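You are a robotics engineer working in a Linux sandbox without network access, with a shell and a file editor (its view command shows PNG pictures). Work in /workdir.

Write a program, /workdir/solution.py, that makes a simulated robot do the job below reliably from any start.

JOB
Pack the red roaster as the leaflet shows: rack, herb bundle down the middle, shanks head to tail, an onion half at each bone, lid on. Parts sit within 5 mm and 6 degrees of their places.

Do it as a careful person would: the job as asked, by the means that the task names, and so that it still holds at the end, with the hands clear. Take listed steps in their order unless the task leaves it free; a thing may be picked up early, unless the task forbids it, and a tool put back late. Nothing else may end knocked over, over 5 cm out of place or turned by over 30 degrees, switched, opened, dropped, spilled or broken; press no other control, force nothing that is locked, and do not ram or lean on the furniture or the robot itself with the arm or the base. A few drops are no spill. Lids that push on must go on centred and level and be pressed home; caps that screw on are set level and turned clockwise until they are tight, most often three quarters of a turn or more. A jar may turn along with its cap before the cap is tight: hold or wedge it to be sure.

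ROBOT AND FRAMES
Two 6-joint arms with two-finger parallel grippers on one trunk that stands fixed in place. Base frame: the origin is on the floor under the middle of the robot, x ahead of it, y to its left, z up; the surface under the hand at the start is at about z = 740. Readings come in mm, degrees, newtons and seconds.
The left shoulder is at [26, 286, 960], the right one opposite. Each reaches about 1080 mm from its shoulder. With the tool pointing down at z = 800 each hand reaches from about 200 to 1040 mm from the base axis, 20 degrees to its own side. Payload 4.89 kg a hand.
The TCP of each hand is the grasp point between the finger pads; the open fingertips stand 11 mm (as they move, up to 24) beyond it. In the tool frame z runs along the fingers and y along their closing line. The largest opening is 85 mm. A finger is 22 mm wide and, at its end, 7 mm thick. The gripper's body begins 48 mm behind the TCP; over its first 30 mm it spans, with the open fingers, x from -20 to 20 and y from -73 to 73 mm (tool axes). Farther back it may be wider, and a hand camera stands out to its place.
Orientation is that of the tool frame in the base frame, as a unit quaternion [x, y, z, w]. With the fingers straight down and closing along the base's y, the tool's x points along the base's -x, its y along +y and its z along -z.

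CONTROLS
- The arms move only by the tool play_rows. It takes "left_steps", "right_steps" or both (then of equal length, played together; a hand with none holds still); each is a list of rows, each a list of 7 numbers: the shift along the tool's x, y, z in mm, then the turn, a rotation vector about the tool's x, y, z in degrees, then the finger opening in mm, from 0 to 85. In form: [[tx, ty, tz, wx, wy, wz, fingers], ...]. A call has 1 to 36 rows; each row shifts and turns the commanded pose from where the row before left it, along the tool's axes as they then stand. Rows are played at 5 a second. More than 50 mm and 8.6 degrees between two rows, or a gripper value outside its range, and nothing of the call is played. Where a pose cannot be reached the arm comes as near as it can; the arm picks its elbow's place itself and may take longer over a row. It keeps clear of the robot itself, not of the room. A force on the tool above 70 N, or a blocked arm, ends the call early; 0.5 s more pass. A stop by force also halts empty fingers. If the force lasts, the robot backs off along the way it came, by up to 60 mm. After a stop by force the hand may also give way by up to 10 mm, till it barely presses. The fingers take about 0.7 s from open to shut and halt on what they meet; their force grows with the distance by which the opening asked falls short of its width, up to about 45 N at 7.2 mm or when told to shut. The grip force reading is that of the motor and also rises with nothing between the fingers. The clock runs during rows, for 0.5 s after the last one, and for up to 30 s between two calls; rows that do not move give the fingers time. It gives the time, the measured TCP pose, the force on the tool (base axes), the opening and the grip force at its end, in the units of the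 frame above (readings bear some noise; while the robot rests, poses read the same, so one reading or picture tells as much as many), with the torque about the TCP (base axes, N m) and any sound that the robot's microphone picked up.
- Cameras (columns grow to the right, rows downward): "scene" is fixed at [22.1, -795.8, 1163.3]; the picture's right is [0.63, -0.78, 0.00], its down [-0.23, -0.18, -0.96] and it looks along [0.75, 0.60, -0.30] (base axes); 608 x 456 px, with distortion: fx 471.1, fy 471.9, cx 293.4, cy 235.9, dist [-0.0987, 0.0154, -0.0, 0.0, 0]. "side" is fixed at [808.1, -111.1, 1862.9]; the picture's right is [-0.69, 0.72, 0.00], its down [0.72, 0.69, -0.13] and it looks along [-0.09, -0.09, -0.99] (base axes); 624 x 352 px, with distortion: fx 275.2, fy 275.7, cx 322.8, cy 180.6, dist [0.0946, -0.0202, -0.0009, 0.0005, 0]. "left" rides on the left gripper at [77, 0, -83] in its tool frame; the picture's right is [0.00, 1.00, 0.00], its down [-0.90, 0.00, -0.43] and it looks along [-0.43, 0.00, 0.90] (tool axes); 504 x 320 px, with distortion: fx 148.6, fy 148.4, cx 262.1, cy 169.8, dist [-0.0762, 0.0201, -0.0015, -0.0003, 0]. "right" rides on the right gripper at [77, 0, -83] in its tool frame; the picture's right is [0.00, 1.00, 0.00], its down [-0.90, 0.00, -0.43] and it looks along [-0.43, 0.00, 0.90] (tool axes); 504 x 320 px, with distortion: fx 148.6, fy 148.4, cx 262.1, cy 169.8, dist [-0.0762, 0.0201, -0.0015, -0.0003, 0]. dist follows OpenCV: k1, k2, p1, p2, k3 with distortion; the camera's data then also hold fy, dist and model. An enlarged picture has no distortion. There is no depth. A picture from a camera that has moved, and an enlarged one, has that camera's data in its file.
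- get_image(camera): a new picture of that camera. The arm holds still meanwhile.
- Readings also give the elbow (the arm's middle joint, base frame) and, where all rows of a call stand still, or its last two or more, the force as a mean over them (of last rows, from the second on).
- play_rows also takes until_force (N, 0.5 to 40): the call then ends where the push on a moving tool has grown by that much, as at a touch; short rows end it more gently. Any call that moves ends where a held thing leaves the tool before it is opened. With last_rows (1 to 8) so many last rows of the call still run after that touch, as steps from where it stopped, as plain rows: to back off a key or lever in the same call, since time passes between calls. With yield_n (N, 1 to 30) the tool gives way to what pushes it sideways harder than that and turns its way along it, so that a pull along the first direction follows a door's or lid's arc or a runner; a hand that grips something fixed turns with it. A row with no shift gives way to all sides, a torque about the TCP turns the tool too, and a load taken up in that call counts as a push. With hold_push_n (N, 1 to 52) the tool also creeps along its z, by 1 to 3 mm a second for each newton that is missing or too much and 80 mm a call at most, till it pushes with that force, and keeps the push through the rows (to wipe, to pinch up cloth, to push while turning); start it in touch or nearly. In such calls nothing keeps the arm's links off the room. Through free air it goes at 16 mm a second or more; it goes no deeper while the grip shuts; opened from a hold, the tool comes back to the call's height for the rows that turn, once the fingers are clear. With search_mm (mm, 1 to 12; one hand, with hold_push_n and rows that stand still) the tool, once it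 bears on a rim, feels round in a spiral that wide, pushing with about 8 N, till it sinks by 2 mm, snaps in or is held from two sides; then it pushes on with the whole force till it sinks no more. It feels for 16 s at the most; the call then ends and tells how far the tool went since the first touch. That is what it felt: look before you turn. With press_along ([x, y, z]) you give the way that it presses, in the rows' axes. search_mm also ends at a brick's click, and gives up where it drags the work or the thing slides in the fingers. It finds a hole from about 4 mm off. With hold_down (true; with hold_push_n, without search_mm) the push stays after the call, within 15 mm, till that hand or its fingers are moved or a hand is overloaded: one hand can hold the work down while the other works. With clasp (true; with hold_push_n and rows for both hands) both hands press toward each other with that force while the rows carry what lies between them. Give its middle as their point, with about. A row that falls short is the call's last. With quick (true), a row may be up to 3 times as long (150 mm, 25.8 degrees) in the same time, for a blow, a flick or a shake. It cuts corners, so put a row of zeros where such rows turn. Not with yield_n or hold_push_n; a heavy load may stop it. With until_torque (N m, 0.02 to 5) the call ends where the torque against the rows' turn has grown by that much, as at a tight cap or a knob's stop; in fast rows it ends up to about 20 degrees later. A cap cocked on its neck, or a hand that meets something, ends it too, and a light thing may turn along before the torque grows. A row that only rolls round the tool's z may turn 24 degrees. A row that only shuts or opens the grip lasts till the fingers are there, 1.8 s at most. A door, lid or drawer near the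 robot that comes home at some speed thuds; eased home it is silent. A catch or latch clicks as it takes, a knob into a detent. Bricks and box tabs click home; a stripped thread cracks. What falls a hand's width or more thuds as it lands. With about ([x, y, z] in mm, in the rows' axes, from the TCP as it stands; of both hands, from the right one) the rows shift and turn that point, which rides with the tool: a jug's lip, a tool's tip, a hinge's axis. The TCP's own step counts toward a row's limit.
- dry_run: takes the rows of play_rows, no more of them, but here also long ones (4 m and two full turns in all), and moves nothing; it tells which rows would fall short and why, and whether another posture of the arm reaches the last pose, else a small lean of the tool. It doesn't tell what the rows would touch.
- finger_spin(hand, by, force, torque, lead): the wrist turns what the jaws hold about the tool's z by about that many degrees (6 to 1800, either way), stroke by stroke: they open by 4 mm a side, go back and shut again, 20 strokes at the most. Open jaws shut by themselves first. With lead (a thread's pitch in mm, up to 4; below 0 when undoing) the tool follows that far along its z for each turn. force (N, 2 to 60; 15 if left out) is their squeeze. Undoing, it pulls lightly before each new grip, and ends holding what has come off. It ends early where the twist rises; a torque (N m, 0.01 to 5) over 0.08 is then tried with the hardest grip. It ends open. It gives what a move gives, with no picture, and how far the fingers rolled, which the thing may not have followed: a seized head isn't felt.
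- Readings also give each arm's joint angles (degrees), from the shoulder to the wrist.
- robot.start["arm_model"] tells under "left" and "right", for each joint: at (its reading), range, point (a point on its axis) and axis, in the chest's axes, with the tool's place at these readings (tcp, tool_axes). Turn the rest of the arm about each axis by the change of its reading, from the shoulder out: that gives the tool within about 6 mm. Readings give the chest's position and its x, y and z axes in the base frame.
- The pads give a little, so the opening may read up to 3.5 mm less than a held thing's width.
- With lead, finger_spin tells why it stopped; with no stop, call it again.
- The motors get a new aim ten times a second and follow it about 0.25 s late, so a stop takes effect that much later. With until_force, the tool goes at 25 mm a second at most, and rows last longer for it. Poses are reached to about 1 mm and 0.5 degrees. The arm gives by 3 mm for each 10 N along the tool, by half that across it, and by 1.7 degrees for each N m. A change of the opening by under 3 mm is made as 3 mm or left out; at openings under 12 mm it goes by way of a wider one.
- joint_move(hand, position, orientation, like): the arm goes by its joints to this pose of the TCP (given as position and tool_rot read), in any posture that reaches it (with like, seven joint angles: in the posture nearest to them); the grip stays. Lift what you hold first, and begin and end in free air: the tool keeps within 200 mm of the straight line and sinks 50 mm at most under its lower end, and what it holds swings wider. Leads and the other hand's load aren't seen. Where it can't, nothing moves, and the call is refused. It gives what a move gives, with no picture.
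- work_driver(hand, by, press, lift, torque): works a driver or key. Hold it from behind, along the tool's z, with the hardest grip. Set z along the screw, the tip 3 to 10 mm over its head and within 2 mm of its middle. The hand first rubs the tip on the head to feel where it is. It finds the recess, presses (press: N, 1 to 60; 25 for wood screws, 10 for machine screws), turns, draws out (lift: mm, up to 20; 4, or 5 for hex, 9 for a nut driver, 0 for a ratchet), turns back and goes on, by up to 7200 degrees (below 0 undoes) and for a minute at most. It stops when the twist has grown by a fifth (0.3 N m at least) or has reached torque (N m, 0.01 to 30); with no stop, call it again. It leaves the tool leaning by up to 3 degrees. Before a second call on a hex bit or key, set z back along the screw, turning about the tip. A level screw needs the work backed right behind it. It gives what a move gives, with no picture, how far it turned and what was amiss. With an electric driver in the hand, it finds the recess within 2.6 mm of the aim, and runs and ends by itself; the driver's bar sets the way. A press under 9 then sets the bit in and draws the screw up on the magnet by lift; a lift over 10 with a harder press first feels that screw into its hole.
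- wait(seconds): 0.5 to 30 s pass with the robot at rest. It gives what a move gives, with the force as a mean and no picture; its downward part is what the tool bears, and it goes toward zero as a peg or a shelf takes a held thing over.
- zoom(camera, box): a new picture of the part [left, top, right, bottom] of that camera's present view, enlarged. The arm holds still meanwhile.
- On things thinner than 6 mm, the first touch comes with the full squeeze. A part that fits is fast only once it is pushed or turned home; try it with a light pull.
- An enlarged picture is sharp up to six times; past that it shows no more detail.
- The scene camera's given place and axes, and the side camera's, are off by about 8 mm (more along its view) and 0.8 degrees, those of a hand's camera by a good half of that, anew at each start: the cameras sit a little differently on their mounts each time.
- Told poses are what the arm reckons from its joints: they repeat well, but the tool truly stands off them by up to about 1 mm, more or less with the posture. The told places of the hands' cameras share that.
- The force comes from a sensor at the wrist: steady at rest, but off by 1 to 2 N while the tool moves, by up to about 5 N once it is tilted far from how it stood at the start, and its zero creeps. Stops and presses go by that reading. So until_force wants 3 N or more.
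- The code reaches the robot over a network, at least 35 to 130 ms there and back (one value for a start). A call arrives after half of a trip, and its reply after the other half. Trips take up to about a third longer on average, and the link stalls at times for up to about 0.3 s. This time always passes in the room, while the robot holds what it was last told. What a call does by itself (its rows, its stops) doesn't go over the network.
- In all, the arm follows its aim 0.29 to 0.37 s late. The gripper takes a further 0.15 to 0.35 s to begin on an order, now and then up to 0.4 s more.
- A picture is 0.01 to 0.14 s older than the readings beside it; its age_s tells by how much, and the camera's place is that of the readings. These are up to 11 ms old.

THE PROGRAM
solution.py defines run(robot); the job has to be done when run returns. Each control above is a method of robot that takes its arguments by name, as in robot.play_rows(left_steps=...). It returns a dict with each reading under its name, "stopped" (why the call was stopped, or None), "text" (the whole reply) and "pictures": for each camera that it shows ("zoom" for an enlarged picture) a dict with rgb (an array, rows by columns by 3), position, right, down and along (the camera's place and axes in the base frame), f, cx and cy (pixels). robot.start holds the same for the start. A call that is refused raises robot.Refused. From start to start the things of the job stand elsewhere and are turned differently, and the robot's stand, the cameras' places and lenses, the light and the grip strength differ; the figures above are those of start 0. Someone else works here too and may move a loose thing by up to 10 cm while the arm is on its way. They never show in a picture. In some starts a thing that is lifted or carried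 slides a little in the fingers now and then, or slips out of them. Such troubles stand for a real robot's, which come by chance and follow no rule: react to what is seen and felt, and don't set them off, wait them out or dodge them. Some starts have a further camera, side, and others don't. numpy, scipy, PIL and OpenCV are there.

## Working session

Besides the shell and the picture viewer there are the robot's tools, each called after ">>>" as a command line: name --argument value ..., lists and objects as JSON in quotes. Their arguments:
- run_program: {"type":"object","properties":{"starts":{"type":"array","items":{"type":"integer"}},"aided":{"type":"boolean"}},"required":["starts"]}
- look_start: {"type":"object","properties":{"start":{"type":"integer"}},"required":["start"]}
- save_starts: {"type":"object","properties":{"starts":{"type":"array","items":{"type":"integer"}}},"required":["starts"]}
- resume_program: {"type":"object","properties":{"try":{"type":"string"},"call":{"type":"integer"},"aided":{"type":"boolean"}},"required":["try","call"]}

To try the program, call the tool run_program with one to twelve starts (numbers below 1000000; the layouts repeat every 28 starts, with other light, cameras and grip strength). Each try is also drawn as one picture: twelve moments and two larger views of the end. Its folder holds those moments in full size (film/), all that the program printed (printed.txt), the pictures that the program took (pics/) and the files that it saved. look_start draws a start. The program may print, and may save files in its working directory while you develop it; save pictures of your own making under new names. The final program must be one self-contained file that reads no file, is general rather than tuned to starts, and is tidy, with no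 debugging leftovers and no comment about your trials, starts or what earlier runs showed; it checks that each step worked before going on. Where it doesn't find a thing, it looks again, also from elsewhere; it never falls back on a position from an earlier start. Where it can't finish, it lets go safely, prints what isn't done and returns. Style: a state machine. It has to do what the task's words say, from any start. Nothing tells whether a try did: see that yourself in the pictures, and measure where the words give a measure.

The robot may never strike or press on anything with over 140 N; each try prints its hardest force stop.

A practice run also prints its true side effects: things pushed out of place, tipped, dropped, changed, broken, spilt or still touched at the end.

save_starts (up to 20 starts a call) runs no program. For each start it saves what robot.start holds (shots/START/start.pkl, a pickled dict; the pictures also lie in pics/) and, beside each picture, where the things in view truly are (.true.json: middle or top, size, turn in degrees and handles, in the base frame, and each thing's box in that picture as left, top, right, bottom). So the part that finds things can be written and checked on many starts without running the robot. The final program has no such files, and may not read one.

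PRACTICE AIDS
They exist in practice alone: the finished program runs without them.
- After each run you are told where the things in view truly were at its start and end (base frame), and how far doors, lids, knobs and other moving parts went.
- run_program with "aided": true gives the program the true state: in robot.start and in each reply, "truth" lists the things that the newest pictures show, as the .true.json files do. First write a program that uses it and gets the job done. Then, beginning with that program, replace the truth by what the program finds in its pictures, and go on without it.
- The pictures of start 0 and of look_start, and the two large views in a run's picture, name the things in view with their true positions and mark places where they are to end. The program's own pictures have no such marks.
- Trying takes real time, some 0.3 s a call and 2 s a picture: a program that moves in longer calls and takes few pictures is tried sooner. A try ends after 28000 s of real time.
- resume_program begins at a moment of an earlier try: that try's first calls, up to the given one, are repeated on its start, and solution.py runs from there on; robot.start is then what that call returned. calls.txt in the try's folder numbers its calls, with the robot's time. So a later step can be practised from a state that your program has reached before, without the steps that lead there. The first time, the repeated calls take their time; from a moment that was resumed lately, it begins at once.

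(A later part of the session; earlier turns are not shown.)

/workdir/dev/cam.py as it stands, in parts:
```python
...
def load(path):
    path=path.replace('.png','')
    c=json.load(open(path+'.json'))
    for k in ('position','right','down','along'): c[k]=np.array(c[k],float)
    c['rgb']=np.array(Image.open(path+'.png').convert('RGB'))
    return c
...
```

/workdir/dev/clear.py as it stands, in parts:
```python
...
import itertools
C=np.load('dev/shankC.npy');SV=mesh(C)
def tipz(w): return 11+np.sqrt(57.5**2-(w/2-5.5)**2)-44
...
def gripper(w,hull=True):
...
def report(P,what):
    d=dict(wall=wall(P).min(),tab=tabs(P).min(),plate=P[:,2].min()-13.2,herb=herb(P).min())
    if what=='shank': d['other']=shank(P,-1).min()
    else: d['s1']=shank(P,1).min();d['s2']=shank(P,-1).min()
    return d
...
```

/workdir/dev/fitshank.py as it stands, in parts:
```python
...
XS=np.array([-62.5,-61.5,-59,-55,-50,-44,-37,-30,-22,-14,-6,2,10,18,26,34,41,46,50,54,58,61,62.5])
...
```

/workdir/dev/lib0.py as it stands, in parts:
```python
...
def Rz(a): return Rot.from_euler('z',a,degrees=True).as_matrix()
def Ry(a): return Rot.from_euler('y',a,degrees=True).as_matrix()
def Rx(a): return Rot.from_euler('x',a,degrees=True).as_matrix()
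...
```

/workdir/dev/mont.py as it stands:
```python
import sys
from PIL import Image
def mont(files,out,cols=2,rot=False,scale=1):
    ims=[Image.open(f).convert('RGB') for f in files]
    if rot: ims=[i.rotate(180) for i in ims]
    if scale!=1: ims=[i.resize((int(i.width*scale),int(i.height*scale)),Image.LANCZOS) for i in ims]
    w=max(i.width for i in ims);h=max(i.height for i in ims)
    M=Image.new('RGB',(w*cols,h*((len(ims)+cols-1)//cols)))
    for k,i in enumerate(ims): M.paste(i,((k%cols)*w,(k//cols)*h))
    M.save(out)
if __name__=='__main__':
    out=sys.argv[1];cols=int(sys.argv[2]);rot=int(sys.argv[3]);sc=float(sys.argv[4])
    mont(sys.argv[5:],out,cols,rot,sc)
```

View /workdir/pics/m.png

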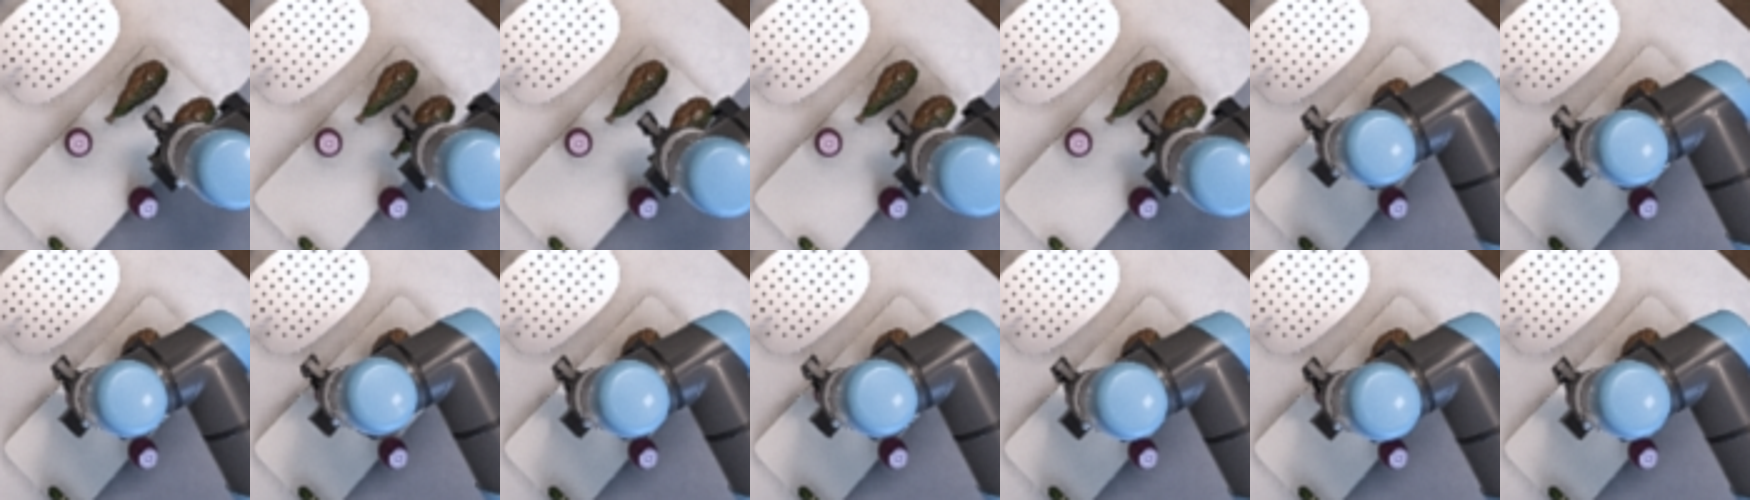

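```bash
cd /workdir; cat > dev/clear2.py <<'E'
from clear import *
for gx in (0,5,10,15,20):
    out=[]
    for lean,pitch,deep in itertools.product((0,5,10,14,17,20,23,26,30),(-20,-10,0,10,20),(5,8)):
        R=Rx(lean)@Ry(pitch)@np.diag([-1.,1,-1])
        V=SV.reshape(-1,3);V=np.stack([np.stack([np.interp(np.arange(-60,61),XS,SV[:,j,k]) for k in range(3)],1) for j in range(48)]).reshape(-1,3)
        L=(V-[gx,0,0])@R;near=(np.abs(L[:,0])<11)&(L[:,2]<deep)
        lo,hi=L[near,1].min(),L[near,1].max();w=hi-lo
        p=np.array([-28+gx,41,39.2])+R@[0,(lo+hi)/2,deep-tipz(w)]
        d=report(gripper(w+4,True)@R.T+p,'shank');out.append((min(d.values()),lean,pitch,gx,deep,w,(lo+hi)/2,d))
    for deep in(5,8):
        for o in sorted([o for o in out if o[4]==deep],key=lambda o:-o[0])[:2]: print(np.round(o[:7],1),{k:round(float(v),1) for k,v in o[7].items()})
for up,w in((10,45.1),(12,44.3),(14,43.1),(16,41.3),(18,39.2)):
    out=[]
    for yaw,lean,pitch in itertools.product(range(0,180,10),(0,5,10,15,-5,-10,-15),(0,10,20,30,-10,-20,-30)):
        R=Rz(yaw)@Rx(lean)@Ry(pitch)@np.diag([-1.,1,-1])
        G=gripper(w+4,True)@R.T
        c=np.array([70,38,13.2+6]);p=c-R[:,2]*(tipz(w)+up-6)
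        d=report(G+p,'onion');out.append((min(d.values()),yaw,lean,pitch,up,d))
    for ml in(0,5,10):
        for o in sorted([o for o in out if abs(o[2])==ml],key=lambda o:-o[0])[:1]: print('onion',np.round(o[:5],1),{k:round(float(v),1) for k,v in o[5].items()})
E
cd dev; sed -i "s#np.load('dev/shankC.npy')#np.load('/workdir/dev/shankC.npy')#" clear.py; python3 clear2.py; python3 -c "
import numpy as np
np.set_printoptions(linewidth=150,suppress=True)
from fitshank import XS
print(np.c_[XS,np.load('shankC.npy')].round(1))"
```

```text
[-0.6 14.   0.   0.   5.  48.2  0.4] {'wall': 0.1, 'tab': 25.0, 'plate': 13.8, 'herb': -0.6, 'other': 21.1}
[ -1.6  14.  -10.    0.    5.   48.    0.5] {'wall': -1.0, 'tab': 18.7, 'plate': 12.1, 'herb': -1.6, 'other': 21.5}
[-3.1 14.   0.   0.   8.  48.2  0.4] {'wall': -0.9, 'tab': 25.0, 'plate': 10.9, 'herb': -3.1, 'other': 19.1}
[ -3.9  14.  -10.    0.    8.   48.    0.5] {'wall': -2.2, 'tab': 17.5, 'plate': 9.2, 'herb': -3.9, 'other': 20.3}
[ 0.4 14.   0.   5.   5.  45.6  0.9] {'wall': 1.0, 'tab': 30.0, 'plate': 14.2, 'herb': 0.4, 'other': 21.0}
[ -0.5  14.  -10.    5.    5.   45.3   1. ] {'wall': 0.1, 'tab': 22.9, 'plate': 12.5, 'herb': -0.5, 'other': 23.0}
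[-1.8 14.   0.   5.   8.  45.6  0.9] {'wall': -0.2, 'tab': 30.0, 'plate': 11.3, 'herb': -1.8, 'other': 19.2}
[ -2.4  14.  -10.    5.    8.   45.3   1. ] {'wall': -1.2, 'tab': 21.3, 'plate': 9.6, 'herb': -2.4, 'other': 21.7}
[ 1.5 14.   0.  10.   5.  42.   0.9] {'wall': 2.9, 'tab': 35.0, 'plate': 14.6, 'herb': 1.5, 'other': 21.2}
[  0.7  14.  -10.   10.    5.   41.8   1. ] {'wall': 1.8, 'tab': 26.7, 'plate': 12.8, 'herb': 0.7, 'other': 23.4}
[-0.5 14.   0.  10.   8.  42.   0.9] {'wall': 1.6, 'tab': 34.9, 'plate': 11.7, 'herb': -0.5, 'other': 19.3}
[ -1.   14.  -10.   10.    8.   41.8   1. ] {'wall': -0.2, 'tab': 25.5, 'plate': 10.0, 'herb': -1.0, 'other': 22.1}
[ 2.6 14.   0.  15.   5.  38.7  0.8] {'wall': 4.5, 'tab': 40.0, 'plate': 14.9, 'herb': 2.6, 'other': 21.1}
[  1.9  14.  -10.   15.    5.   38.6   0.9] {'wall': 3.3, 'tab': 30.9, 'plate': 13.1, 'herb': 1.9, 'other': 23.3}
[ 0.9 14.   0.  15.   8.  38.7  0.8] {'wall': 3.3, 'tab': 39.4, 'plate': 12.0, 'herb': 0.9, 'other': 19.3}
[  0.4  14.  -10.   15.    8.   38.6   0.9] {'wall': 1.6, 'tab': 29.9, 'plate': 10.3, 'herb': 0.4, 'other': 22.1}
[ 3.6 14.   0.  20.   5.  35.9  0.7] {'wall': 5.8, 'tab': 45.0, 'plate': 15.2, 'herb': 3.6, 'other': 20.7}
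[  2.9  14.  -10.   20.    5.   35.7   0.8] {'wall': 4.5, 'tab': 35.3, 'plate': 13.4, 'herb': 2.9, 'other': 23.3}
[ 2.  14.   0.  20.   8.  35.9  0.7] {'wall': 4.7, 'tab': 44.0, 'plate': 12.2, 'herb': 2.0, 'other': 19.0}
[  1.6  14.  -10.   20.    8.   35.7   0.8] {'wall': 3.3, 'tab': 34.5, 'plate': 10.5, 'herb': 1.6, 'other': 22.1}
onion [ -1.3  60.    0.  -20.   10. ] {'wall': 3.7, 'tab': -1.3, 'plate': 6.6, 'herb': 26.9, 's1': 0.0, 's2': 20.9}
onion [  0.  60.  -5. -10.  10.] {'wall': 3.4, 'tab': 0.5, 'plate': 5.9, 'herb': 29.3, 's1': 0.0, 's2': 33.1}
onion [  0.  50. -10. -10.  10.] {'wall': 0.1, 'tab': 0.1, 'plate': 3.1, 'herb': 30.4, 's1': 0.0, 's2': 30.0}
onion [ -1.3  60.    0.  -10.   12. ] {'wall': -0.5, 'tab': -1.3, 'plate': 10.6, 'herb': 29.0, 's1': 0.0, 's2': 33.5}
onion [  0.  50.  -5. -10.  12.] {'wall': 4.1, 'tab': 0.7, 'plate': 7.9, 'herb': 30.2, 's1': 0.0, 's2': 28.9}
onion [  0.  60. -10. -10.  12.] {'wall': 9.2, 'tab': 5.1, 'plate': 5.1, 'herb': 29.2, 's1': 0.0, 's2': 34.1}
onion [  0.  60.   0. -10.  14.] {'wall': 0.3, 'tab': 0.5, 'plate': 12.6, 'herb': 28.7, 's1': 0.0, 's2': 33.6}
onion [  0.  50.  -5. -10.  14.] {'wall': 4.8, 'tab': 0.5, 'plate': 9.8, 'herb': 29.9, 's1': 0.0, 's2': 29.4}
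onion [  0.  60. -10. -10.  14.] {'wall': 10.3, 'tab': 6.0, 'plate': 7.1, 'herb': 28.9, 's1': 0.0, 's2': 34.7}
onion [  0.7  50.    0.  -10.   16. ] {'wall': 6.5, 'tab': 0.7, 'plate': 14.5, 'herb': 29.5, 's1': 2.2, 's2': 28.6}
onion [ 0.3 60.  -5.   0.  16. ] {'wall': 0.3, 'tab': 11.9, 'plate': 13.9, 'herb': 30.2, 's1': 1.8, 's2': 39.6}
onion [  0.2 100.  -10.  -20.   16. ] {'wall': 0.2, 'tab': 8.3, 'plate': 6.9, 'herb': 6.4, 's1': 1.2, 's2': 19.6}
onion [  0.  60.   0. -10.  18.] {'wall': 2.5, 'tab': 3.6, 'plate': 16.4, 'herb': 27.9, 's1': 0.0, 's2': 34.1}
onion [ 1.1 60.  -5.   0.  18. ] {'wall': 1.4, 'tab': 12.2, 'plate': 16.0, 'herb': 30.1, 's1': 1.1, 's2': 39.6}
onion [  1.3 110.  -10.  -10.   18. ] {'wall': 1.3, 'tab': 19.6, 'plate': 11.2, 'herb': 5.5, 's1': 2.1, 's2': 23.0}
[[-62.5   4.9  -0.4  -1.3  -1.1   0.7   0.3   0.1  -0.4  -0.1]
 [-61.5   8.3  -0.7  -1.6  -0.6   0.9   0.2   0.4  -0.4   0.2]
 [-59.   13.2   0.3  -2.    0.3   1.5   0.2   0.5  -0.6  -0. ]
 [-55.   17.7   0.5  -2.6  -0.4   1.4   0.    0.5  -0.3  -0.3]
 [-50.   20.9   0.4  -1.8  -0.9   1.1  -0.6   0.3  -0.2  -0.4]
 [-44.   23.8   0.7  -1.4  -1.1   0.9  -0.6  -0.1  -0.2  -0.1]
 [-37.   25.5   0.3  -0.9  -1.8   0.4  -0.6  -0.4  -0.   -0. ]
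 [-30.   26.2  -0.2  -1.2  -1.3   0.3  -0.8  -0.4   0.1   0. ]
 [-22.   26.4   0.3  -1.   -0.3   0.1  -0.4  -0.7  -0.3  -0.3]
 [-14.   25.1   0.5  -0.3  -0.1   0.5   0.   -0.4  -0.4  -0.3]
 [ -6.   23.3   1.2  -0.3  -0.6   0.4  -0.   -0.1  -0.6  -0.2]
 [  2.   21.1   1.3  -0.8  -1.   -0.4  -0.   -0.1  -0.3   0. ]
 [ 10.   18.6   0.7  -1.2  -0.9  -0.5   0.4   0.1  -0.   -0. ]
 [ 18.   16.   -0.1  -1.1   0.2  -0.5   0.6   0.   -0.1   0.1]
 [ 26.   13.7   1.1  -1.1   0.5  -0.6   0.3   0.1   0.    0.2]
 [ 34.   11.7   2.6  -1.4  -0.3  -0.1   0.1   0.3   0.4  -0.1]
 [ 41.   10.    1.8  -0.5  -0.2   0.1   0.5   0.2   0.2  -0.2]
 [ 46.    8.4   1.9  -0.2  -0.1  -0.5   0.2   0.1   0.1  -0.1]
 [ 50.    5.9   1.4  -1.7   0.2  -0.7   0.2   0.1   0.1   0.2]
 [ 54.    5.7   1.3  -2.    0.   -0.5   0.    0.1  -0.    0.2]
 [ 58.    6.9   1.4  -2.   -0.1  -0.3  -0.    0.2  -0.1   0.2]
 [ 61.    7.2   1.3  -2.1  -0.1  -0.5  -0.    0.2   0.1   0.2]
 [ 62.5   6.9   1.5  -1.8  -0.3  -0.3  -0.1   0.2   0.    0.1]]
```

```bash
cd /workdir/dev; cat > clear3.py <<'E'
from clear import *
import clear
from scipy.optimize import minimize
def shank(P,s):
    Q=P*[s,s,1]-[-29,41,39.2];r=np.interp(Q[:,0],XS,C[:,0])+.5
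    a=np.abs(Q[:,0])-62.5;b=np.hypot(Q[:,1]-np.interp(Q[:,0],XS,C[:,1]),Q[:,2]-np.interp(Q[:,0],XS,C[:,2]))-r
    return np.hypot(np.maximum(a,0),np.maximum(b,0))+np.minimum(np.maximum(a,b),0)
clear.shank=shank
for up,w in((10,45.1),(14,43.1),(18,39.2),(21,36)):
  G0=gripper(w+4,True)
  for ml in (0,5,10):
    def ev(x):
        yaw,lean,pitch,ox=x;lean=np.clip(lean,-ml,ml);ox=np.clip(ox,-5,5)
        R=Rz(yaw)@Rx(lean)@Ry(pitch)@np.diag([-1.,1,-1])
        c=np.array([70.5,38,13.2+6]);p=c-R[:,2]*(tipz(w)+up-6)+R[:,0]*ox
        return report(G0@R.T+p,'onion'),(yaw,lean,pitch,ox)
    best=min((minimize(lambda x:-min(ev(x)[0].values()),x0,method='Nelder-Mead',options=dict(initial_simplex=np.vstack([x0,x0+np.diag([8,4,6,3])]),maxfev=200)) for x0 in np.array([[50,-3,-10,0.],[40,0,-15,-3],[105,-5,-10,0],[65,-3,-10,-3]])),key=lambda r:r.fun)
    d,x=ev(best.x);print(up,ml,np.round(x,1),{k:round(float(v),1) for k,v in d.items()})
E
python3 clear3.py
```

```text
10 0 [46.1  0.  -1.5  3.4] {'wall': 0.2, 'tab': -0.6, 'plate': 10.3, 'herb': 27.1, 's1': 3.5, 's2': 27.8}
10 5 [53.9 -5.  -7.2 -2.5] {'wall': 2.4, 'tab': 2.4, 'plate': 6.7, 'herb': 34.7, 's1': 2.4, 's2': 37.6}
10 10 [55.4 -6.1 -9.5 -5. ] {'wall': 2.7, 'tab': 3.5, 'plate': 6.2, 'herb': 35.9, 's1': 2.7, 's2': 39.3}
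14 0 [47.8  0.  -5.3 -1.2] {'wall': 2.1, 'tab': 2.1, 'plate': 13.7, 'herb': 31.2, 's1': 6.1, 's2': 33.4}
14 5 [ 53.2  -4.1 -10.5  -5. ] {'wall': 4.3, 'tab': 4.3, 'plate': 11.1, 'herb': 36.0, 's1': 4.3, 's2': 37.8}
14 10 [ 53.2  -4.1 -10.5  -5. ] {'wall': 4.3, 'tab': 4.3, 'plate': 11.1, 'herb': 36.0, 's1': 4.3, 's2': 37.8}
18 0 [ 50.3   0.  -10.9  -5. ] {'wall': 4.6, 'tab': 4.6, 'plate': 17.2, 'herb': 33.9, 's1': 7.8, 's2': 36.2}
18 5 [ 53.   -3.6 -10.1  -5. ] {'wall': 6.1, 'tab': 6.1, 'plate': 15.5, 'herb': 35.1, 's1': 6.1, 's2': 38.8}
18 10 [ 53.   -3.6 -10.1  -5. ] {'wall': 6.1, 'tab': 6.1, 'plate': 15.5, 'herb': 35.1, 's1': 6.1, 's2': 38.8}
21 0 [ 54.4   0.  -12.4  -5. ] {'wall': 5.5, 'tab': 5.5, 'plate': 19.8, 'herb': 33.6, 's1': 5.5, 's2': 37.4}
21 5 [53.8 -4.1 -8.7 -5. ] {'wall': 6.5, 'tab': 6.5, 'plate': 18.4, 'herb': 34.8, 's1': 6.5, 's2': 40.1}
21 10 [53.8 -4.1 -8.7 -5. ] {'wall': 6.5, 'tab': 6.5, 'plate': 18.4, 'herb': 34.8, 's1': 6.5, 's2': 40.1}
```

```bash
cd /workdir; python3 - <<'E'
import json,glob,numpy as np
for s in range(28):
    seen={}
    for f in sorted(glob.glob(f'shots/{s}/pics/*.true.json')):
        for t in json.load(open(f))['things']: seen[(t['name'],tuple(t['centre']))]=t
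    g=lambda n:[t for k,t in seen.items() if k[0]==n]
    ro=g('red roaster')[0];ra=g('roasting rack')[0];bo=g('white prep board');lf=g('leaflet');li=g('red roaster lid')[0]
    c=np.array(ro['centre'][:2]);r=np.array(ra['centre'][:2]);st=r-[50,0]
    d=lambda p,y:int(np.hypot(p[0]-60,p[1]-y))
    rel=lambda t:'(%d,%d %d)'%(*(np.array(t['centre'][:2])-c),t['yaw'])
    print(s,c.astype(int),int(ro['yaw']),'rack',rel(ra),'lid',rel(li),'board',rel(bo[0]) if bo else '','leaf',rel(lf[0]) if lf else '','stage L/R',d(st,420),d(st,-420),'| sh',*[rel(t) for t in g('seared lamb shank')],'on',*[rel(t)[:-4] for t in g('red onion half')],'h',*[rel(t) for t in g('herb bundle')])
E
```

```text
0 [ 752 -324] -88 rack (-2,199 -95) lid (1,-214 -89) board (63,385 -91) leaf  stage L/R 840 704 | sh (-28,425 -1) (-29,347 -1) on (82,470 (87,337 h (218,446 180)
1 [ 720 -330] -94 rack (31,198 -92) lid (15,-207 -90) board (25,379 -87) leaf  stage L/R 845 702 | sh (-106,446 -180) (-95,356 175) on (53,420  (30,348 - h (174,348 -41)
2 [ 718 -278] -90 rack (-49,188 -89) lid (36,-223 -91) board (28,378 -88) leaf  stage L/R 756 649 | sh (-33,509 155) (-62,335 2) on (57,418  (41,322  h (196,414 -112)
3 [ 841 -236] -88 rack (14,192 -90) lid (-39,-205 -89) board  leaf  stage L/R 877 834 | sh (-89,433 165) (-98,350 0) on (24,428  (18,333  h (130,440 -59)
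4 [ 883 -262] -90 rack (-50,197 -94) lid (3,-216 -85) board  leaf  stage L/R 870 805 | sh (-92,414 0) (-93,336 0) on (30,413  (29,335  h (166,332 -72)
5 [ 788 -135] -90 rack (-64,202 98) lid (-9,-204 -88) board (-3,390 -89) leaf  stage L/R 708 783 | sh (-110,452 -177) (-113,347 -16) on (88,454 (101,294  h (195,322 -69)
6 [ 790 -216] -93 rack (-5,191 -90) lid (-80,-222 83) board (-3,364 -91) leaf  stage L/R 808 782 | sh (-129,427 -171) (-185,244 -103) on (28,402  (26,325  h (149,361 -5)
7 [ 857 -174] -84 rack (28,199 -90) lid (28,-213 -90) board (47,376 -92) leaf  stage L/R 869 893 | sh (-44,418 -2) (-46,340 -2) on (68,426  (56,328  h (153,415 153)
8 [ 753 -274] -92 rack (52,209 -92) lid (8,-208 -90) board (32,377 -90) leaf  stage L/R 847 780 | sh (-100,495 -7) (-60,338 0) on (49,444 - (62,338  h (188,424 -135)
9 [ 754 -318] -90 rack (29,190 -91) lid (70,-209 -87) board (34,374 -90) leaf  stage L/R 867 733 | sh (-58,413 0) (-58,335 0) on (46,41 (64,335  h (188,376 -55)
10 [ 779 -176] -90 rack (26,191 -93) lid (21,-212 -85) board  leaf  stage L/R 804 819 | sh (-62,413 166) (-17,328 -1) on (66,430  (129,333  h (145,443 38)
11 [ 838 -180] -91 rack (-22,198 -87) lid (-14,-212 -89) board (-18,377 -89) leaf  stage L/R 812 830 | sh (-147,456 122) (-109,335 1) on (63,422  (13,338  h (144,312 96)
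12 [ 791 -268] -92 rack (26,195 -92) lid (-4,-212 -90) board (6,374 -89) leaf  stage L/R 861 787 | sh (-86,411 1) (-166,244 -88) on (29,400 (-26,340  h (157,327 58)
13 [ 791 -161] -89 rack (-26,182 -90) lid (-7,-224 -101) board (-14,366 -92) leaf  stage L/R 766 789 | sh (-104,408 -2) (-149,338 179) on (15,423 - (45,316 - h (135,362 -71)
14 [ 825 -187] -90 rack (-33,210 -80) lid (-53,-210 -88) board (-2,397 -92) leaf  stage L/R 789 813 | sh (-93,438 -2) (-95,360 -2) on (78,442  (47,358  h (208,410 176)
15 [ 849 -129] -88 rack (46,194 -86) lid (29,-216 -92) board  leaf  stage L/R 861 922 | sh (-23,417 -2) (-25,339 -2) on (99,413  (96,335  h (172,355 141)
16 [ 839 -310] -91 rack (-4,185 -90) lid (-39,-223 94) board (8,352 -90) leaf  stage L/R 907 782 | sh (-97,411 119) (-192,238 -74) on (38,391  (38,313  h (134,331 59)
17 [ 821 -163] -88 rack (1,188 -90) lid (-40,-232 -91) board (14,374 -89) leaf  stage L/R 814 839 | sh (-64,445 117) (-77,333 1) on (91,425 (41,311 - h (159,314 -92)
18 [ 773 -315] -87 rack (-12,192 -90) lid (15,-210 -88) board (9,372 -88) leaf  stage L/R 847 715 | sh (-77,454 85) (-81,330 2) on (38,412  (60,321 h (158,427 82)
19 [ 804 -219] -92 rack (49,197 -90) lid (24,-211 -88) board (48,373 -88) leaf  stage L/R 864 842 | sh (0,419 87) (-135,249 -96) on (77,413  (79,335  h (152,338 156)
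20 [ 897 -180] -85 rack (-12,205 -90) lid (-27,-229 -87) board  leaf  stage L/R 869 893 | sh (-86,458 94) (-78,333 2) on (27,427 (44,337  h (178,429 142)
21 [ 761 -120] -91 rack (-1,187 -88) lid (-54,-260 102) board (-25,376 -92) leaf  stage L/R 739 812 | sh (-198,482 -134) (-119,340 -2) on (22,446 (3,336  h (169,351 -169)
22 [ 852 -262] -88 rack (-17,187 -90) lid (2,-241 -89) board (-17,365 -90) leaf  stage L/R 877 802 | sh (-163,410 180) (-109,326 0) on (-61,413 (13,326  h (31,420 54)
23 [ 778 -228] -90 rack (-1,191 -92) lid (-15,-218 83) board (38,374 -89) leaf  stage L/R 808 769 | sh (-55,411 1) (-53,333 1) on (56,448 (113,333  h (157,403 112)
24 [ 756 -221] -93 rack (29,196 -90) lid (14,-223 -88) board (29,374 -90) leaf  stage L/R 808 782 | sh (-118,445 1) (-63,335 0) on (60,448  (77,325 h (172,308 74)
25 [ 857 -127] -91 rack (-26,187 -90) lid (-22,-210 -90) board (-23,377 -87) leaf  stage L/R 805 866 | sh (-130,436 -12) (-112,332 3) on (-11,415  (65,373 - h (165,361 -119)
26 [ 829 -225] -89 rack (34,198 -92) lid (17,-218 -93) board (46,383 -89) leaf  stage L/R 875 849 | sh (-58,443 32) (-45,342 1) on (99,422  (96,335  h (191,406 -45)
27 [ 747 -276] -85 rack (-74,195 89) lid (-76,-224 -90) board (-7,368 -90) leaf  stage L/R 753 657 | sh (-148,417 10) (-99,330 0) on (23,407  (26,341  h (145,359 88)
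```

```bash
mkdir -p /workdir/src; cd /workdir; cat > src/a_base.py <<'E'
"""Pack the red roaster as its leaflet shows: rack, herb bundle, shanks, onion halves, lid.

Both hand cameras are calibrated on the holes of the rack. Every part is found by fitting its
shape to pictures from these cameras, taken with a grasp that keeps the gripper off its
neighbours, watched in the hand, set down and measured again. Food that the right arm cannot
take straight to its place is first put on a free spot of the table and stood upright there.

Lengths are in mm, angles in degrees, and a pose is a 4 x 4 matrix.
"""
import itertools

import cv2
import numpy as np
from scipy.ndimage import gaussian_filter1d, map_coordinates
from scipy.optimize import least_squares
from scipy.spatial import cKDTree
from scipy.spatial.transform import Rotation


# ---------------------------------------------------------------------------------------------
# Poses

def shift(x, y, z):
    pose = np.eye(4)
    pose[:3, 3] = x, y, z
    return pose


def twist(vector):
    """The pose of a shift (first three numbers) and a rotation vector (last three)."""
    pose = shift(*vector[:3])
    pose[:3, :3] = cv2.Rodrigues(np.radians(np.asarray(vector[3:6], float)))[0]
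    return pose


def untwist(pose):
    return np.r_[pose[:3, 3], Rotation.from_matrix(pose[:3, :3]).as_rotvec(degrees=True)]


def turn_x(angle):
    return twist((0, 0, 0, angle, 0, 0))


def turn_y(angle):
    return twist((0, 0, 0, 0, angle, 0))


def turn_z(angle):
    return twist((0, 0, 0, 0, 0, angle))


def level(x, y, z, yaw=0.0):
    return shift(x, y, z) @ turn_z(yaw)


def placed(pose, position):
    """The orientation of pose, at another position."""
    pose = pose.copy()
    pose[:3, 3] = position
    return pose


def inverse(pose):
    return np.linalg.inv(pose)


def apply(pose, points):
    return np.asarray(points, float) @ pose[:3, :3].T + pose[:3, 3]


def wrap(angle, period=360.0):
    return (angle + period / 2) % period - period / 2


def yaw_of(pose):
    return np.degrees(np.arctan2(pose[1, 0], pose[0, 0]))


def roll_of(pose):
    return np.degrees(np.arctan2(pose[2, 1], pose[2, 2]))


def pitch_of(pose):
    return -np.degrees(np.arcsin(np.clip(pose[2, 0], -1, 1)))


def tilt_of(pose):
    return np.degrees(np.arccos(np.clip(pose[2, 2], -1, 1)))


def unit(vectors):
    return vectors / np.maximum(np.linalg.norm(vectors, axis=-1, keepdims=True), 1e-9)


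def gap(a, b):
    """How far apart two poses are in the plane of the table."""
    return float(np.linalg.norm(a[:2, 3] - b[:2, 3]))


def oval(half_x, half_y, power, count):
    """Points round a superellipse."""
    angle = np.linspace(0, 2 * np.pi, count, endpoint=False)
    x, y = half_x * np.cos(angle), half_y * np.sin(angle)
    size = (np.abs(x / half_x) ** power + np.abs(y / half_y) ** power) ** (1 / power)
    return np.c_[x / size, y / size, np.zeros(count)]


# ---------------------------------------------------------------------------------------------
# The gripper, in the tool frame

DOWN = turn_y(180)


def fingertip(opening):
    """How far the fingertips stand beyond the TCP."""
    return np.sqrt(57.5 ** 2 - (opening / 2 - 5.5) ** 2) - 33.0


def finger_blocks(opening):
    """The links of one finger as convex blocks: half their width in x, and corners in y, z."""
    inner, tip, closed = opening / 2, fingertip(opening), 85.0 - opening
    knuckle = (inner + 31, tip - 47)
    crank = (68 - 0.0013 * closed ** 2, -87.5 + 0.3 * closed)
    return [
        (11.0, [(inner, tip), (inner + 7.5, tip), (inner + 7.5, tip - 37.5), (inner, tip - 37.5)]),
        (7.5, [(inner + 7, tip - 6.5), (inner + 13.5, tip - 6.5), (inner + 13.5, tip - 38),
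               (inner + 7, tip - 38)]),
        (14.0, [(inner + 4, tip - 39), knuckle, crank, (19, -83), (7, -80), (inner, tip - 46)]),
        (19.5, [(0.7 * inner + 9, tip - 60), (19, -83), (7, -80), (0.7 * inner - 3, tip - 60)]),
        (15.0, [(0, -48), (17, -48), (42, -84), (0, -84)]),
    ]


# ---------------------------------------------------------------------------------------------
# Pictures

class View:
    """One enlarged picture from a hand camera."""

    def __init__(self, picture, arm):
        self.rgb = np.asarray(picture["rgb"])
        self.focal, self.centre = picture["f"], np.array([picture["cx"], picture["cy"]])
        self.told = camera_pose(picture)
        self.tool = self.told @ inverse(arm.camera)
        self.opening = arm.opening
        self.size = np.array(self.rgb.shape[1::-1])
        self.colour = cv2.GaussianBlur(self.rgb.astype(np.float32), (0, 0), 0.7)
        self.remount(arm.mount)

    def remount(self, mount):
        """Use this correction of the camera's told pose; mark what the fingers leave in sight."""
        self.pose = self.told @ mount
        self.eye = self.pose[:3, 3]
        self.free = np.ones(self.rgb.shape[:2], np.uint8)
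        for half, corners in finger_blocks(self.opening):
            block = np.array([(x + dx, y + dy, z + dz) for y, z in corners for x in (-half, half)
                              for dx, dy, dz in 1.5 * np.r_[np.eye(3), -np.eye(3)]])
            for side in (1, -1):
                fill_hull(self.free, self.project(apply(self.tool, block * [1, side, 1])), 0)

    def project(self, points, pose=None):
        pose = self.pose if pose is None else pose
        local = (points - pose[:3, 3]) @ pose[:3, :3]
        return self.focal * local[..., :2] / np.maximum(local[..., 2:], 5.0) + self.centre

    def rays(self, pixels):
        flat = (np.asarray(pixels, float) - self.centre) / self.focal
        return flat @ self.pose[:3, :2].T + self.pose[:3, 2]

    def on_plane(self, pixels, z):
        rays = self.rays(pixels)
        return self.eye + rays * (z - self.eye[2]) / np.minimum(rays[..., 2:], -1e-3)

    def mm_per_pixel(self, points):
        return (points - self.eye) @ self.pose[:3, 2] / self.focal

    def sees(self, pixels):
        return sample(self.free, pixels, order=0) > 0


def camera_pose(picture):
    pose = shift(*picture["position"])
    axes = np.array([picture["right"], picture["down"], picture["along"]], float).T
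    pose[:3, :3] = Rotation.from_matrix(axes).as_matrix()
    return pose


def sample(image, pixels, order=1):
    """The values of an image at these pixels, zero outside it."""
    if image.ndim == 3:
        return np.stack([sample(image[..., k], pixels) for k in range(image.shape[2])], -1)
    return map_coordinates(image, [pixels[..., 1], pixels[..., 0]], order=order)


def fill_hull(image, pixels, value):
    corners = np.round(np.clip(pixels, -2e4, 2e4) * 8).astype(np.int32)
    cv2.fillConvexPoly(image, cv2.convexHull(corners), value, shift=3)


# ---------------------------------------------------------------------------------------------
# The arms

TABLE = 740.0
TRAVEL = TABLE + 170.0      # height of the TCP at which a hand and its load pass over everything


class Retry(Exception):
    """The step did not go as planned: look afresh and do it again."""


class GiveUp(Exception):
    """The job cannot be finished."""


class Arm:
    """Moves one arm and takes its pictures."""

    def __init__(self, robot, name):
        self.robot, self.name = robot, name
        self.side = 1 if name == "left" else -1
        self.reading = robot.start
        self.shoulder = np.add(robot.start["chest position"],
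                               robot.start["arm_model"][name]["point"][0])
        picture = robot.start["pictures"][name]
        self.camera = inverse(self.pose) @ camera_pose(picture)
        self.lens = picture["f"], np.array([picture["cx"], picture["cy"]])
        self.frame = np.array(np.shape(picture["rgb"])[1::-1])
        self.mount = np.eye(4)
        self.asked = 85.0

    @property
    def pose(self):
        pose = shift(*self.reading[self.name + "_position"])
        pose[:3, :3] = Rotation.from_quat(self.reading[self.name + "_tool_rot"]).as_matrix()
        return pose

    @property
    def opening(self):
        return self.reading[self.name + "_width"]

    @property
    def squeeze(self):
        return self.reading[self.name + "_finger_force"]

    def bearing(self, point):
        """The direction from the shoulder to a point."""
        return np.degrees(np.arctan2(*(point - self.shoulder)[1::-1]))

    def reach(self, pose):
        """What is left of the arm's reach (mm) and the last joint's angle, at a tool pose."""
        axis = pose[:3, 2]
        wrist = pose[:3, 3] - 242.0 * axis - self.shoulder
        heading = np.arctan2(wrist[1], wrist[0]) + self.side * np.arcsin(
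            134.0 / max(np.hypot(wrist[0], wrist[1]), 135.0))
        ahead = np.array([np.cos(heading), np.sin(heading), 0.0])
        link = unit(np.array([-axis[2] * ahead[0], -axis[2] * ahead[1], axis @ ahead]))
        elbow_span = wrist - 100.0 * link
        spin = np.arctan2(pose[:3, 1] @ link, -pose[:3, 0] @ link)
        return 816.0 - np.hypot(elbow_span @ ahead, elbow_span[2]), -np.degrees(spin)

    def reaches(self, pose, margin=6.0):
        spare, spin = self.reach(pose)
        return spare > margin and abs(spin) < 168.0

    def path(self, start, goal, step, turn):
        """Poses along a straight way on which the last joint keeps within its range."""
        def split(pose):
            lean = np.cross([0, 0, -1.0], pose[:3, 2])
            lean = unit(lean) * np.degrees(np.arccos(np.clip(-pose[2, 2], -1, 1)))
            yaw = yaw_of(twist(np.r_[0, 0, 0, -lean]) @ pose @ DOWN)
            usual = self.bearing(pose[:3, 3]) + self.reach(pose)[1]
            return np.r_[pose[:3, 3], lean, usual + wrap(yaw - usual)]

        first, last = split(start), split(goal)
        change = last - first
        angle = np.hypot(np.linalg.norm(change[3:6]), change[6]) + 0.2 * np.linalg.norm(change[3:6])
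        count = int(max(1, np.ceil(np.linalg.norm(change[:3]) / step), np.ceil(angle / turn)))
        return [twist(q[:6]) @ turn_z(q[6]) @ DOWN for q in np.linspace(first, last, count + 1)[1:]]

    def play(self, poses, **options):
        """Play rows through these poses. Returns why the arm stopped early, or None."""
        poses = [self.pose] + list(poses)
        rows = [[*map(float, untwist(inverse(a) @ b)), float(self.asked)]
                for a, b in zip(poses, poses[1:])]
        for first in range(0, len(rows), 36):
            steps = {self.name + "_steps": rows[first:first + 36]}
            self.reading = self.robot.play_rows(**steps, **options)
            if self.reading["stopped"]:
                return self.reading["stopped"]
        return None

    def move(self, *goals, step=45.0, turn=7.5, **options):
        poses = [self.pose]
        for goal in goals:
            poses += self.path(poses[-1], goal, step, turn)
        return self.play(poses[1:], **options)

    def fingers(self, opening):
        self.asked = float(np.clip(opening, 0.0, 85.0))
        rows = [[0.0] * 6 + [self.asked]] * 3
        self.reading = self.robot.play_rows(**{self.name + "_steps": rows})

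    def within_reach(self, pose):
        """The pose, drawn toward the shoulder as far as the arm needs."""
        for _ in range(40):
            spare = self.reach(pose)[0]
            if spare > 6.0:
                break
            pose = shift(*unit(self.shoulder - pose[:3, 3])[:2] * (8.0 - spare), 0) @ pose
        return pose

    def picture(self, points):
        """An enlarged picture that holds these points."""
        local = apply(inverse(self.pose @ self.camera @ self.mount), points)
        pixels = self.lens[0] * local[:, :2] / np.maximum(local[:, 2:], 5.0) + self.lens[1]
        low, high = np.clip([pixels.min(0), pixels.max(0)], 0, self.frame)
        half = self.frame / 2 * np.clip(((high - low) / self.frame).max(), 1 / 6, 1.0)
        middle = np.clip((low + high) / 2, half, self.frame - half)
        box = [int(round(edge)) for edge in (*(middle - half), *(middle + half))]
        return View(self.robot.zoom(camera=self.name, box=box)["pictures"]["zoom"], self)

    def viewpoint(self, point, distance, slant=8.0, aside=0.0, swing=0.0):
        """A tool pose from which the camera sees a point clear of the fingers.

        The camera stands back from the point by the angle slant, and more where the reach needs
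        it. aside moves it sideways by an angle, and swing turns the whole round the point.
        """
        point = np.asarray(point, float)
        bearing = self.bearing(point) + self.side * 9.0
        for extra in range(0, 400, 4):
            back = min(slant + extra, 52.0)
            ease = max(0.0, 1 - max(0, extra - 20) / 60)
            frame = level(*point, bearing + swing * ease)
            away = distance + max(0, slant + extra - 52.0) * 4
            eye = apply(frame @ turn_y(-back) @ turn_x(-aside), [0, 0, away])
            pose = frame @ turn_y(min(0.0, 13.0 - back)) @ DOWN
            pose = placed(pose, eye - pose[:3, :3] @ self.camera[:3, 3])
            pose[2, 3] = max(pose[2, 3], TRAVEL - 25.0)
            if self.reaches(pose, 12.0):
                break
        return self.within_reach(pose)


def ball(point, radius, rise=None):
    """Points round a place, to frame a picture with."""
    rise = radius if rise is None else rise
    ring = oval(radius, radius, 2, 12) + np.asarray(point, float)
    return np.r_[ring, [np.add(point, [0, 0, rise]), np.add(point, [0, 0, -rise])]]
E
cat > dev/x9.py <<'E'

import pickle
def run(robot):
    L,R=Arm(robot,'left'),Arm(robot,'right')
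    data=[];last={}
    zoom=robot.zoom
    class Wrap:
        start=robot.start
        def zoom(s,**k):
            r=zoom(**k);last['r']=r;return r
        def play_rows(s,**k): return robot.play_rows(**k)
    L.robot=R.robot=Wrap()
    known={}
    def shot(a,label,pts,pose):
        stop=a.move(pose);e=untwist(inverse(pose)@a.pose)
        print(label,a.name,pose[:3,3].round(),'reach',np.round(a.reach(a.pose),1),a.reading[a.name+'_joint angles'],'err',e.round(1),stop)
        v=a.picture(pts);tr=last['r']['truth']
        data.append(dict(label=label,arm=a.name,camera=a.camera,opening=a.opening,picture=last['r']['pictures']['zoom'],truth=tr))
        return tr
    area=lambda y0,y1:np.array([(x,y,TABLE) for x in(590,1110) for y in(y0,y1)])
    t1=shot(R,'survey',area(-650,150),R.viewpoint([850,-250,TABLE],500,18))
    t2=shot(L,'survey',area(-250,550),L.viewpoint([850,150,TABLE],500,18))
    get=lambda t,n:[np.array(x['centre']) for x in t if x['name']==n]
    park=lambda a:a.move(level(520,a.side*400,1060)@DOWN)
    park(L)
    rack=get(t1,'roasting rack')[0];rack[2]=749
    for sl,asd,sw in((8,0,0),(30,0,-70),(42,0,0),(30,0,70)):
        shot(R,'rack',ball(rack,118,20),R.viewpoint(rack,270,sl,asd,sw))
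    ro=get(t1,'red roaster')[0];ro[2]=827
    shot(R,'roaster',ball(ro,140,0),R.viewpoint(ro,270))
    lid=get(t1,'red roaster lid')[0]
    for asd in(20,-20): shot(R,'lid',ball(lid,145,30),R.viewpoint(lid,320,8,asd))
    park(R)
    for sl,asd,sw in((8,0,0),(30,0,-70),(42,0,0),(30,0,70)):
        t=shot(L,'rack',ball(rack,118,20),L.viewpoint(rack,270,sl,asd,sw))
    t2=shot(L,'food',ball([ro[0]+20,ro[1]+390,TABLE],250,0),L.viewpoint([ro[0]+20,ro[1]+390,TABLE],450,12))
    for n,r in(('seared lamb shank',80),('red onion half',50),('herb bundle',65)):
        for c in get(t2,n):
            for asd in(25,-25): shot(L,n,ball(c,r,30),L.viewpoint(c,230,8,asd))
    pickle.dump(data,open('data.pkl','wb'))
E
cat src/a_base.py dev/x9.py > solution.py; python3 -c "import ast;ast.parse(open('solution.py').read())"
```

```text
(no output)
```

>>> run_program --starts '[30]' --aided true

```text
start 30: the program ran to its end; ended at 65 s after 50 calls; force stops 0; side effects: none; picture: runs/013_start30/film.png
truly, at the start (base frame, mm): red roaster middle [718.0, -278.0, 784.0], turned -90.0 degrees; roasting rack middle [669.0, -90.0, 771.0], turned -89.0 degrees; seared lamb shank middle [685.0, 231.0, 762.0], turned 155.0 degrees; red onion half middle [775.0, 140.0, 766.0], turned -88.0 degrees; seared lamb shank middle [656.0, 57.0, 778.0], turned 2.0 degrees; red onion half middle [759.0, 44.0, 766.0], turned -91.0 degrees; herb bundle middle [914.0, 136.0, 761.0], turned -112.0 degrees; red roaster lid middle [754.0, -501.0, 770.0], turned -91.0 degrees; white prep board middle [746.0, 100.0, 746.0], turned -88.0 degrees
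truly, at the end (base frame, mm): red roaster middle [718.0, -278.0, 784.0], turned -90.0 degrees; roasting rack middle [669.0, -90.0, 771.0], turned -89.0 degrees; seared lamb shank middle [685.0, 231.0, 762.0], turned 155.0 degrees; red onion half middle [775.0, 140.0, 766.0], turned -88.0 degrees; seared lamb shank middle [656.0, 57.0, 778.0], turned 2.0 degrees; red onion half middle [759.0, 44.0, 766.0], turned -91.0 degrees; herb bundle middle [914.0, 136.0, 761.0], turned -112.0 degrees; red roaster lid middle [754.0, -501.0, 770.0], turned -91.0 degrees; white prep board middle [746.0, 100.0, 746.0], turned -88.0 degrees; leaflet middle [1060.0, -324.0, 873.0], turned -76.0 degrees
-0.1 -0.8 -0.7  0.2 -0.1 -0. ] None
roaster right [ 757. -276. 1011.] reach [149.6   2.3] [0.9, 30.3, 0.0, 70.7, 101.0, 90.2, -2.3] err [ 0.4  0.1  0.2  0.2 -0.1 -0. ] None
lid right [ 818. -405.  984.] reach [115.6  -6.4] [-9.1, 37.9, 0.0, 62.3, 100.0, 89.8, 6.4] err [-0.6  0.1  0.5 -0.1  0.4 -0.1] None
lid right [ 758. -616.  984.] reach [150.6  10.6] [-26.4, 32.7, 0.0, 71.0, 104.0, 89.7, -10.5] err [ 1.2 -0.2  0.6 -0.3 -0.3  0.2] None
rack left [ 701. -111.  934.] reach [61.1 -0.4] [30.5, 51.8, 0.0, 45.1, 96.3, 90.2, -0.5] err [ 1.3 -1.4  1.7 -0.2  0.6  0. ] None
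rack left [675. -52. 926.] reach [154.3 -78.4] [22.2, 39.0, 0.0, 71.9, 114.5, 73.2, -78.4] err [ 0.5  0.7  0.3 -0.2 -0.2  0.2] None
rack left [605. -53. 915.] reach [299.6  -0.9] [30.0, 28.8, 0.0, 101.7, 159.5, 89.2, -0.8] err [ 0.4  0.6 -0.4  0.3 -0.   0. ] None
rack left [ 640. -115.  926.] reach [118.   76.8] [38.1, 44.2, 0.0, 62.8, 110.8, 106.9, 76.7] err [ 0.5  0.   0.  -0.1 -0.3 -0.2] None
food left [ 721.  115. 1098.] reach [92.2 -1.6] [14.1, 31.9, 0.0, 55.3, 87.0, 89.8, -1.6] err [-0.3  0.4  0.3  0.3  0.2  0.2] None
seared lamb shank left [745. 319. 886.] reach [212.3 -10.7] [-2.7, 33.6, 0.0, 84.8, 118.4, 90.2, -10.7] err [-1.  -0.3  0.6 -0.2  0.   0.2] None
seared lamb shank left [718. 127. 886.] reach [185.5   5.9] [13.3, 36.9, 0.0, 79.0, 116.2, 90.1, 5.9] err [-1.  -0.6 -0.4 -0.  -0.3 -0.4] None
seared lamb shank left [736. 128. 902.] reach [166.3  -9.7] [12.8, 37.9, 0.0, 74.7, 112.7, 89.9, -9.7] err [ 0.6  0.6 -0.6  0.1 -0.1  0.1] None
seared lamb shank left [662. -52. 902.] reach [137.6   5.5] [28.0, 41.9, 0.0, 67.8, 109.7, 90.0, 5.5] err [-0.2  0.8 -0.4 -0.  -0.1  0.1] None
red onion half left [841. 223. 890.] reach [99.6 -7.7] [4.5, 48.6, 0.0, 57.5, 105.5, 89.8, -7.7] err [ 1.6 -0.2  0.9  0.3  0.5 -0.2] None
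red onion half left [800.  34. 890.] reach [71.4  5.9] [18.5, 53.4, 0.0, 48.8, 102.2, 90.7, 5.9] err [-0.3  0.4  1.1 -0.7 -0.   0.2] None
red onion half left [835. 119. 890.] reach [76.3 -7.5] [11.8, 52.6, 0.0, 50.3, 102.8, 89.3, -7.4] err [ 0.9 -0.2  0.9  0.7 -0.  -0.1] None
red onion half left [771. -65. 890.] reach [45.7  6.3] [25.4, 58.4, 0.0, 39.1, 97.6, 90.3, 6.4] err [-1.  -0.3  0.6 -0.2 -0.1 -0.2] None
herb bundle left [944. 228. 885.] reach [36.2 -6. ] [3.6, 62.1, 0.0, 34.6, 103.8, 89.4, -5.9] err [-0.5  0.3 -0.2 -0.1 -0.2  0.1] None
herb bundle left [903.  38. 885.] reach [28.4  6.8] [16.4, 64.6, 0.0, 30.9, 106.2, 91.5, 6.9] err [-0.4  0.3  0.1 -0.2  0.2  0.1] None
```

```bash
cd /workdir; python3 dev/mont.py pics/m.png 5 1 0.75 runs/013_start30/pics/*zoom.png; python3 - <<'E'
import pickle
d=pickle.load(open('/workdir/runs/013_start30/data.pkl','rb'))
print([t for t in d[0]['truth'] if t['name']=='leaflet'], d[0]['picture'].keys())
E
sed -i 's/^        print(label.*$//' dev/x9.py; cat src/a_base.py dev/x9.py > solution.py
```

```text
[{'name': 'leaflet', 'centre': [1060.0, -324.0, 873.0], 'size': [420.0, 193.0, 265.0], 'yaw': -76.0, 'tilt': 0, 'foot_top_z': [740.0, 1005.0]}] dict_keys(['position', 'right', 'down', 'along', 'f', 'cx', 'cy', 'age_s', 'rgb'])
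```

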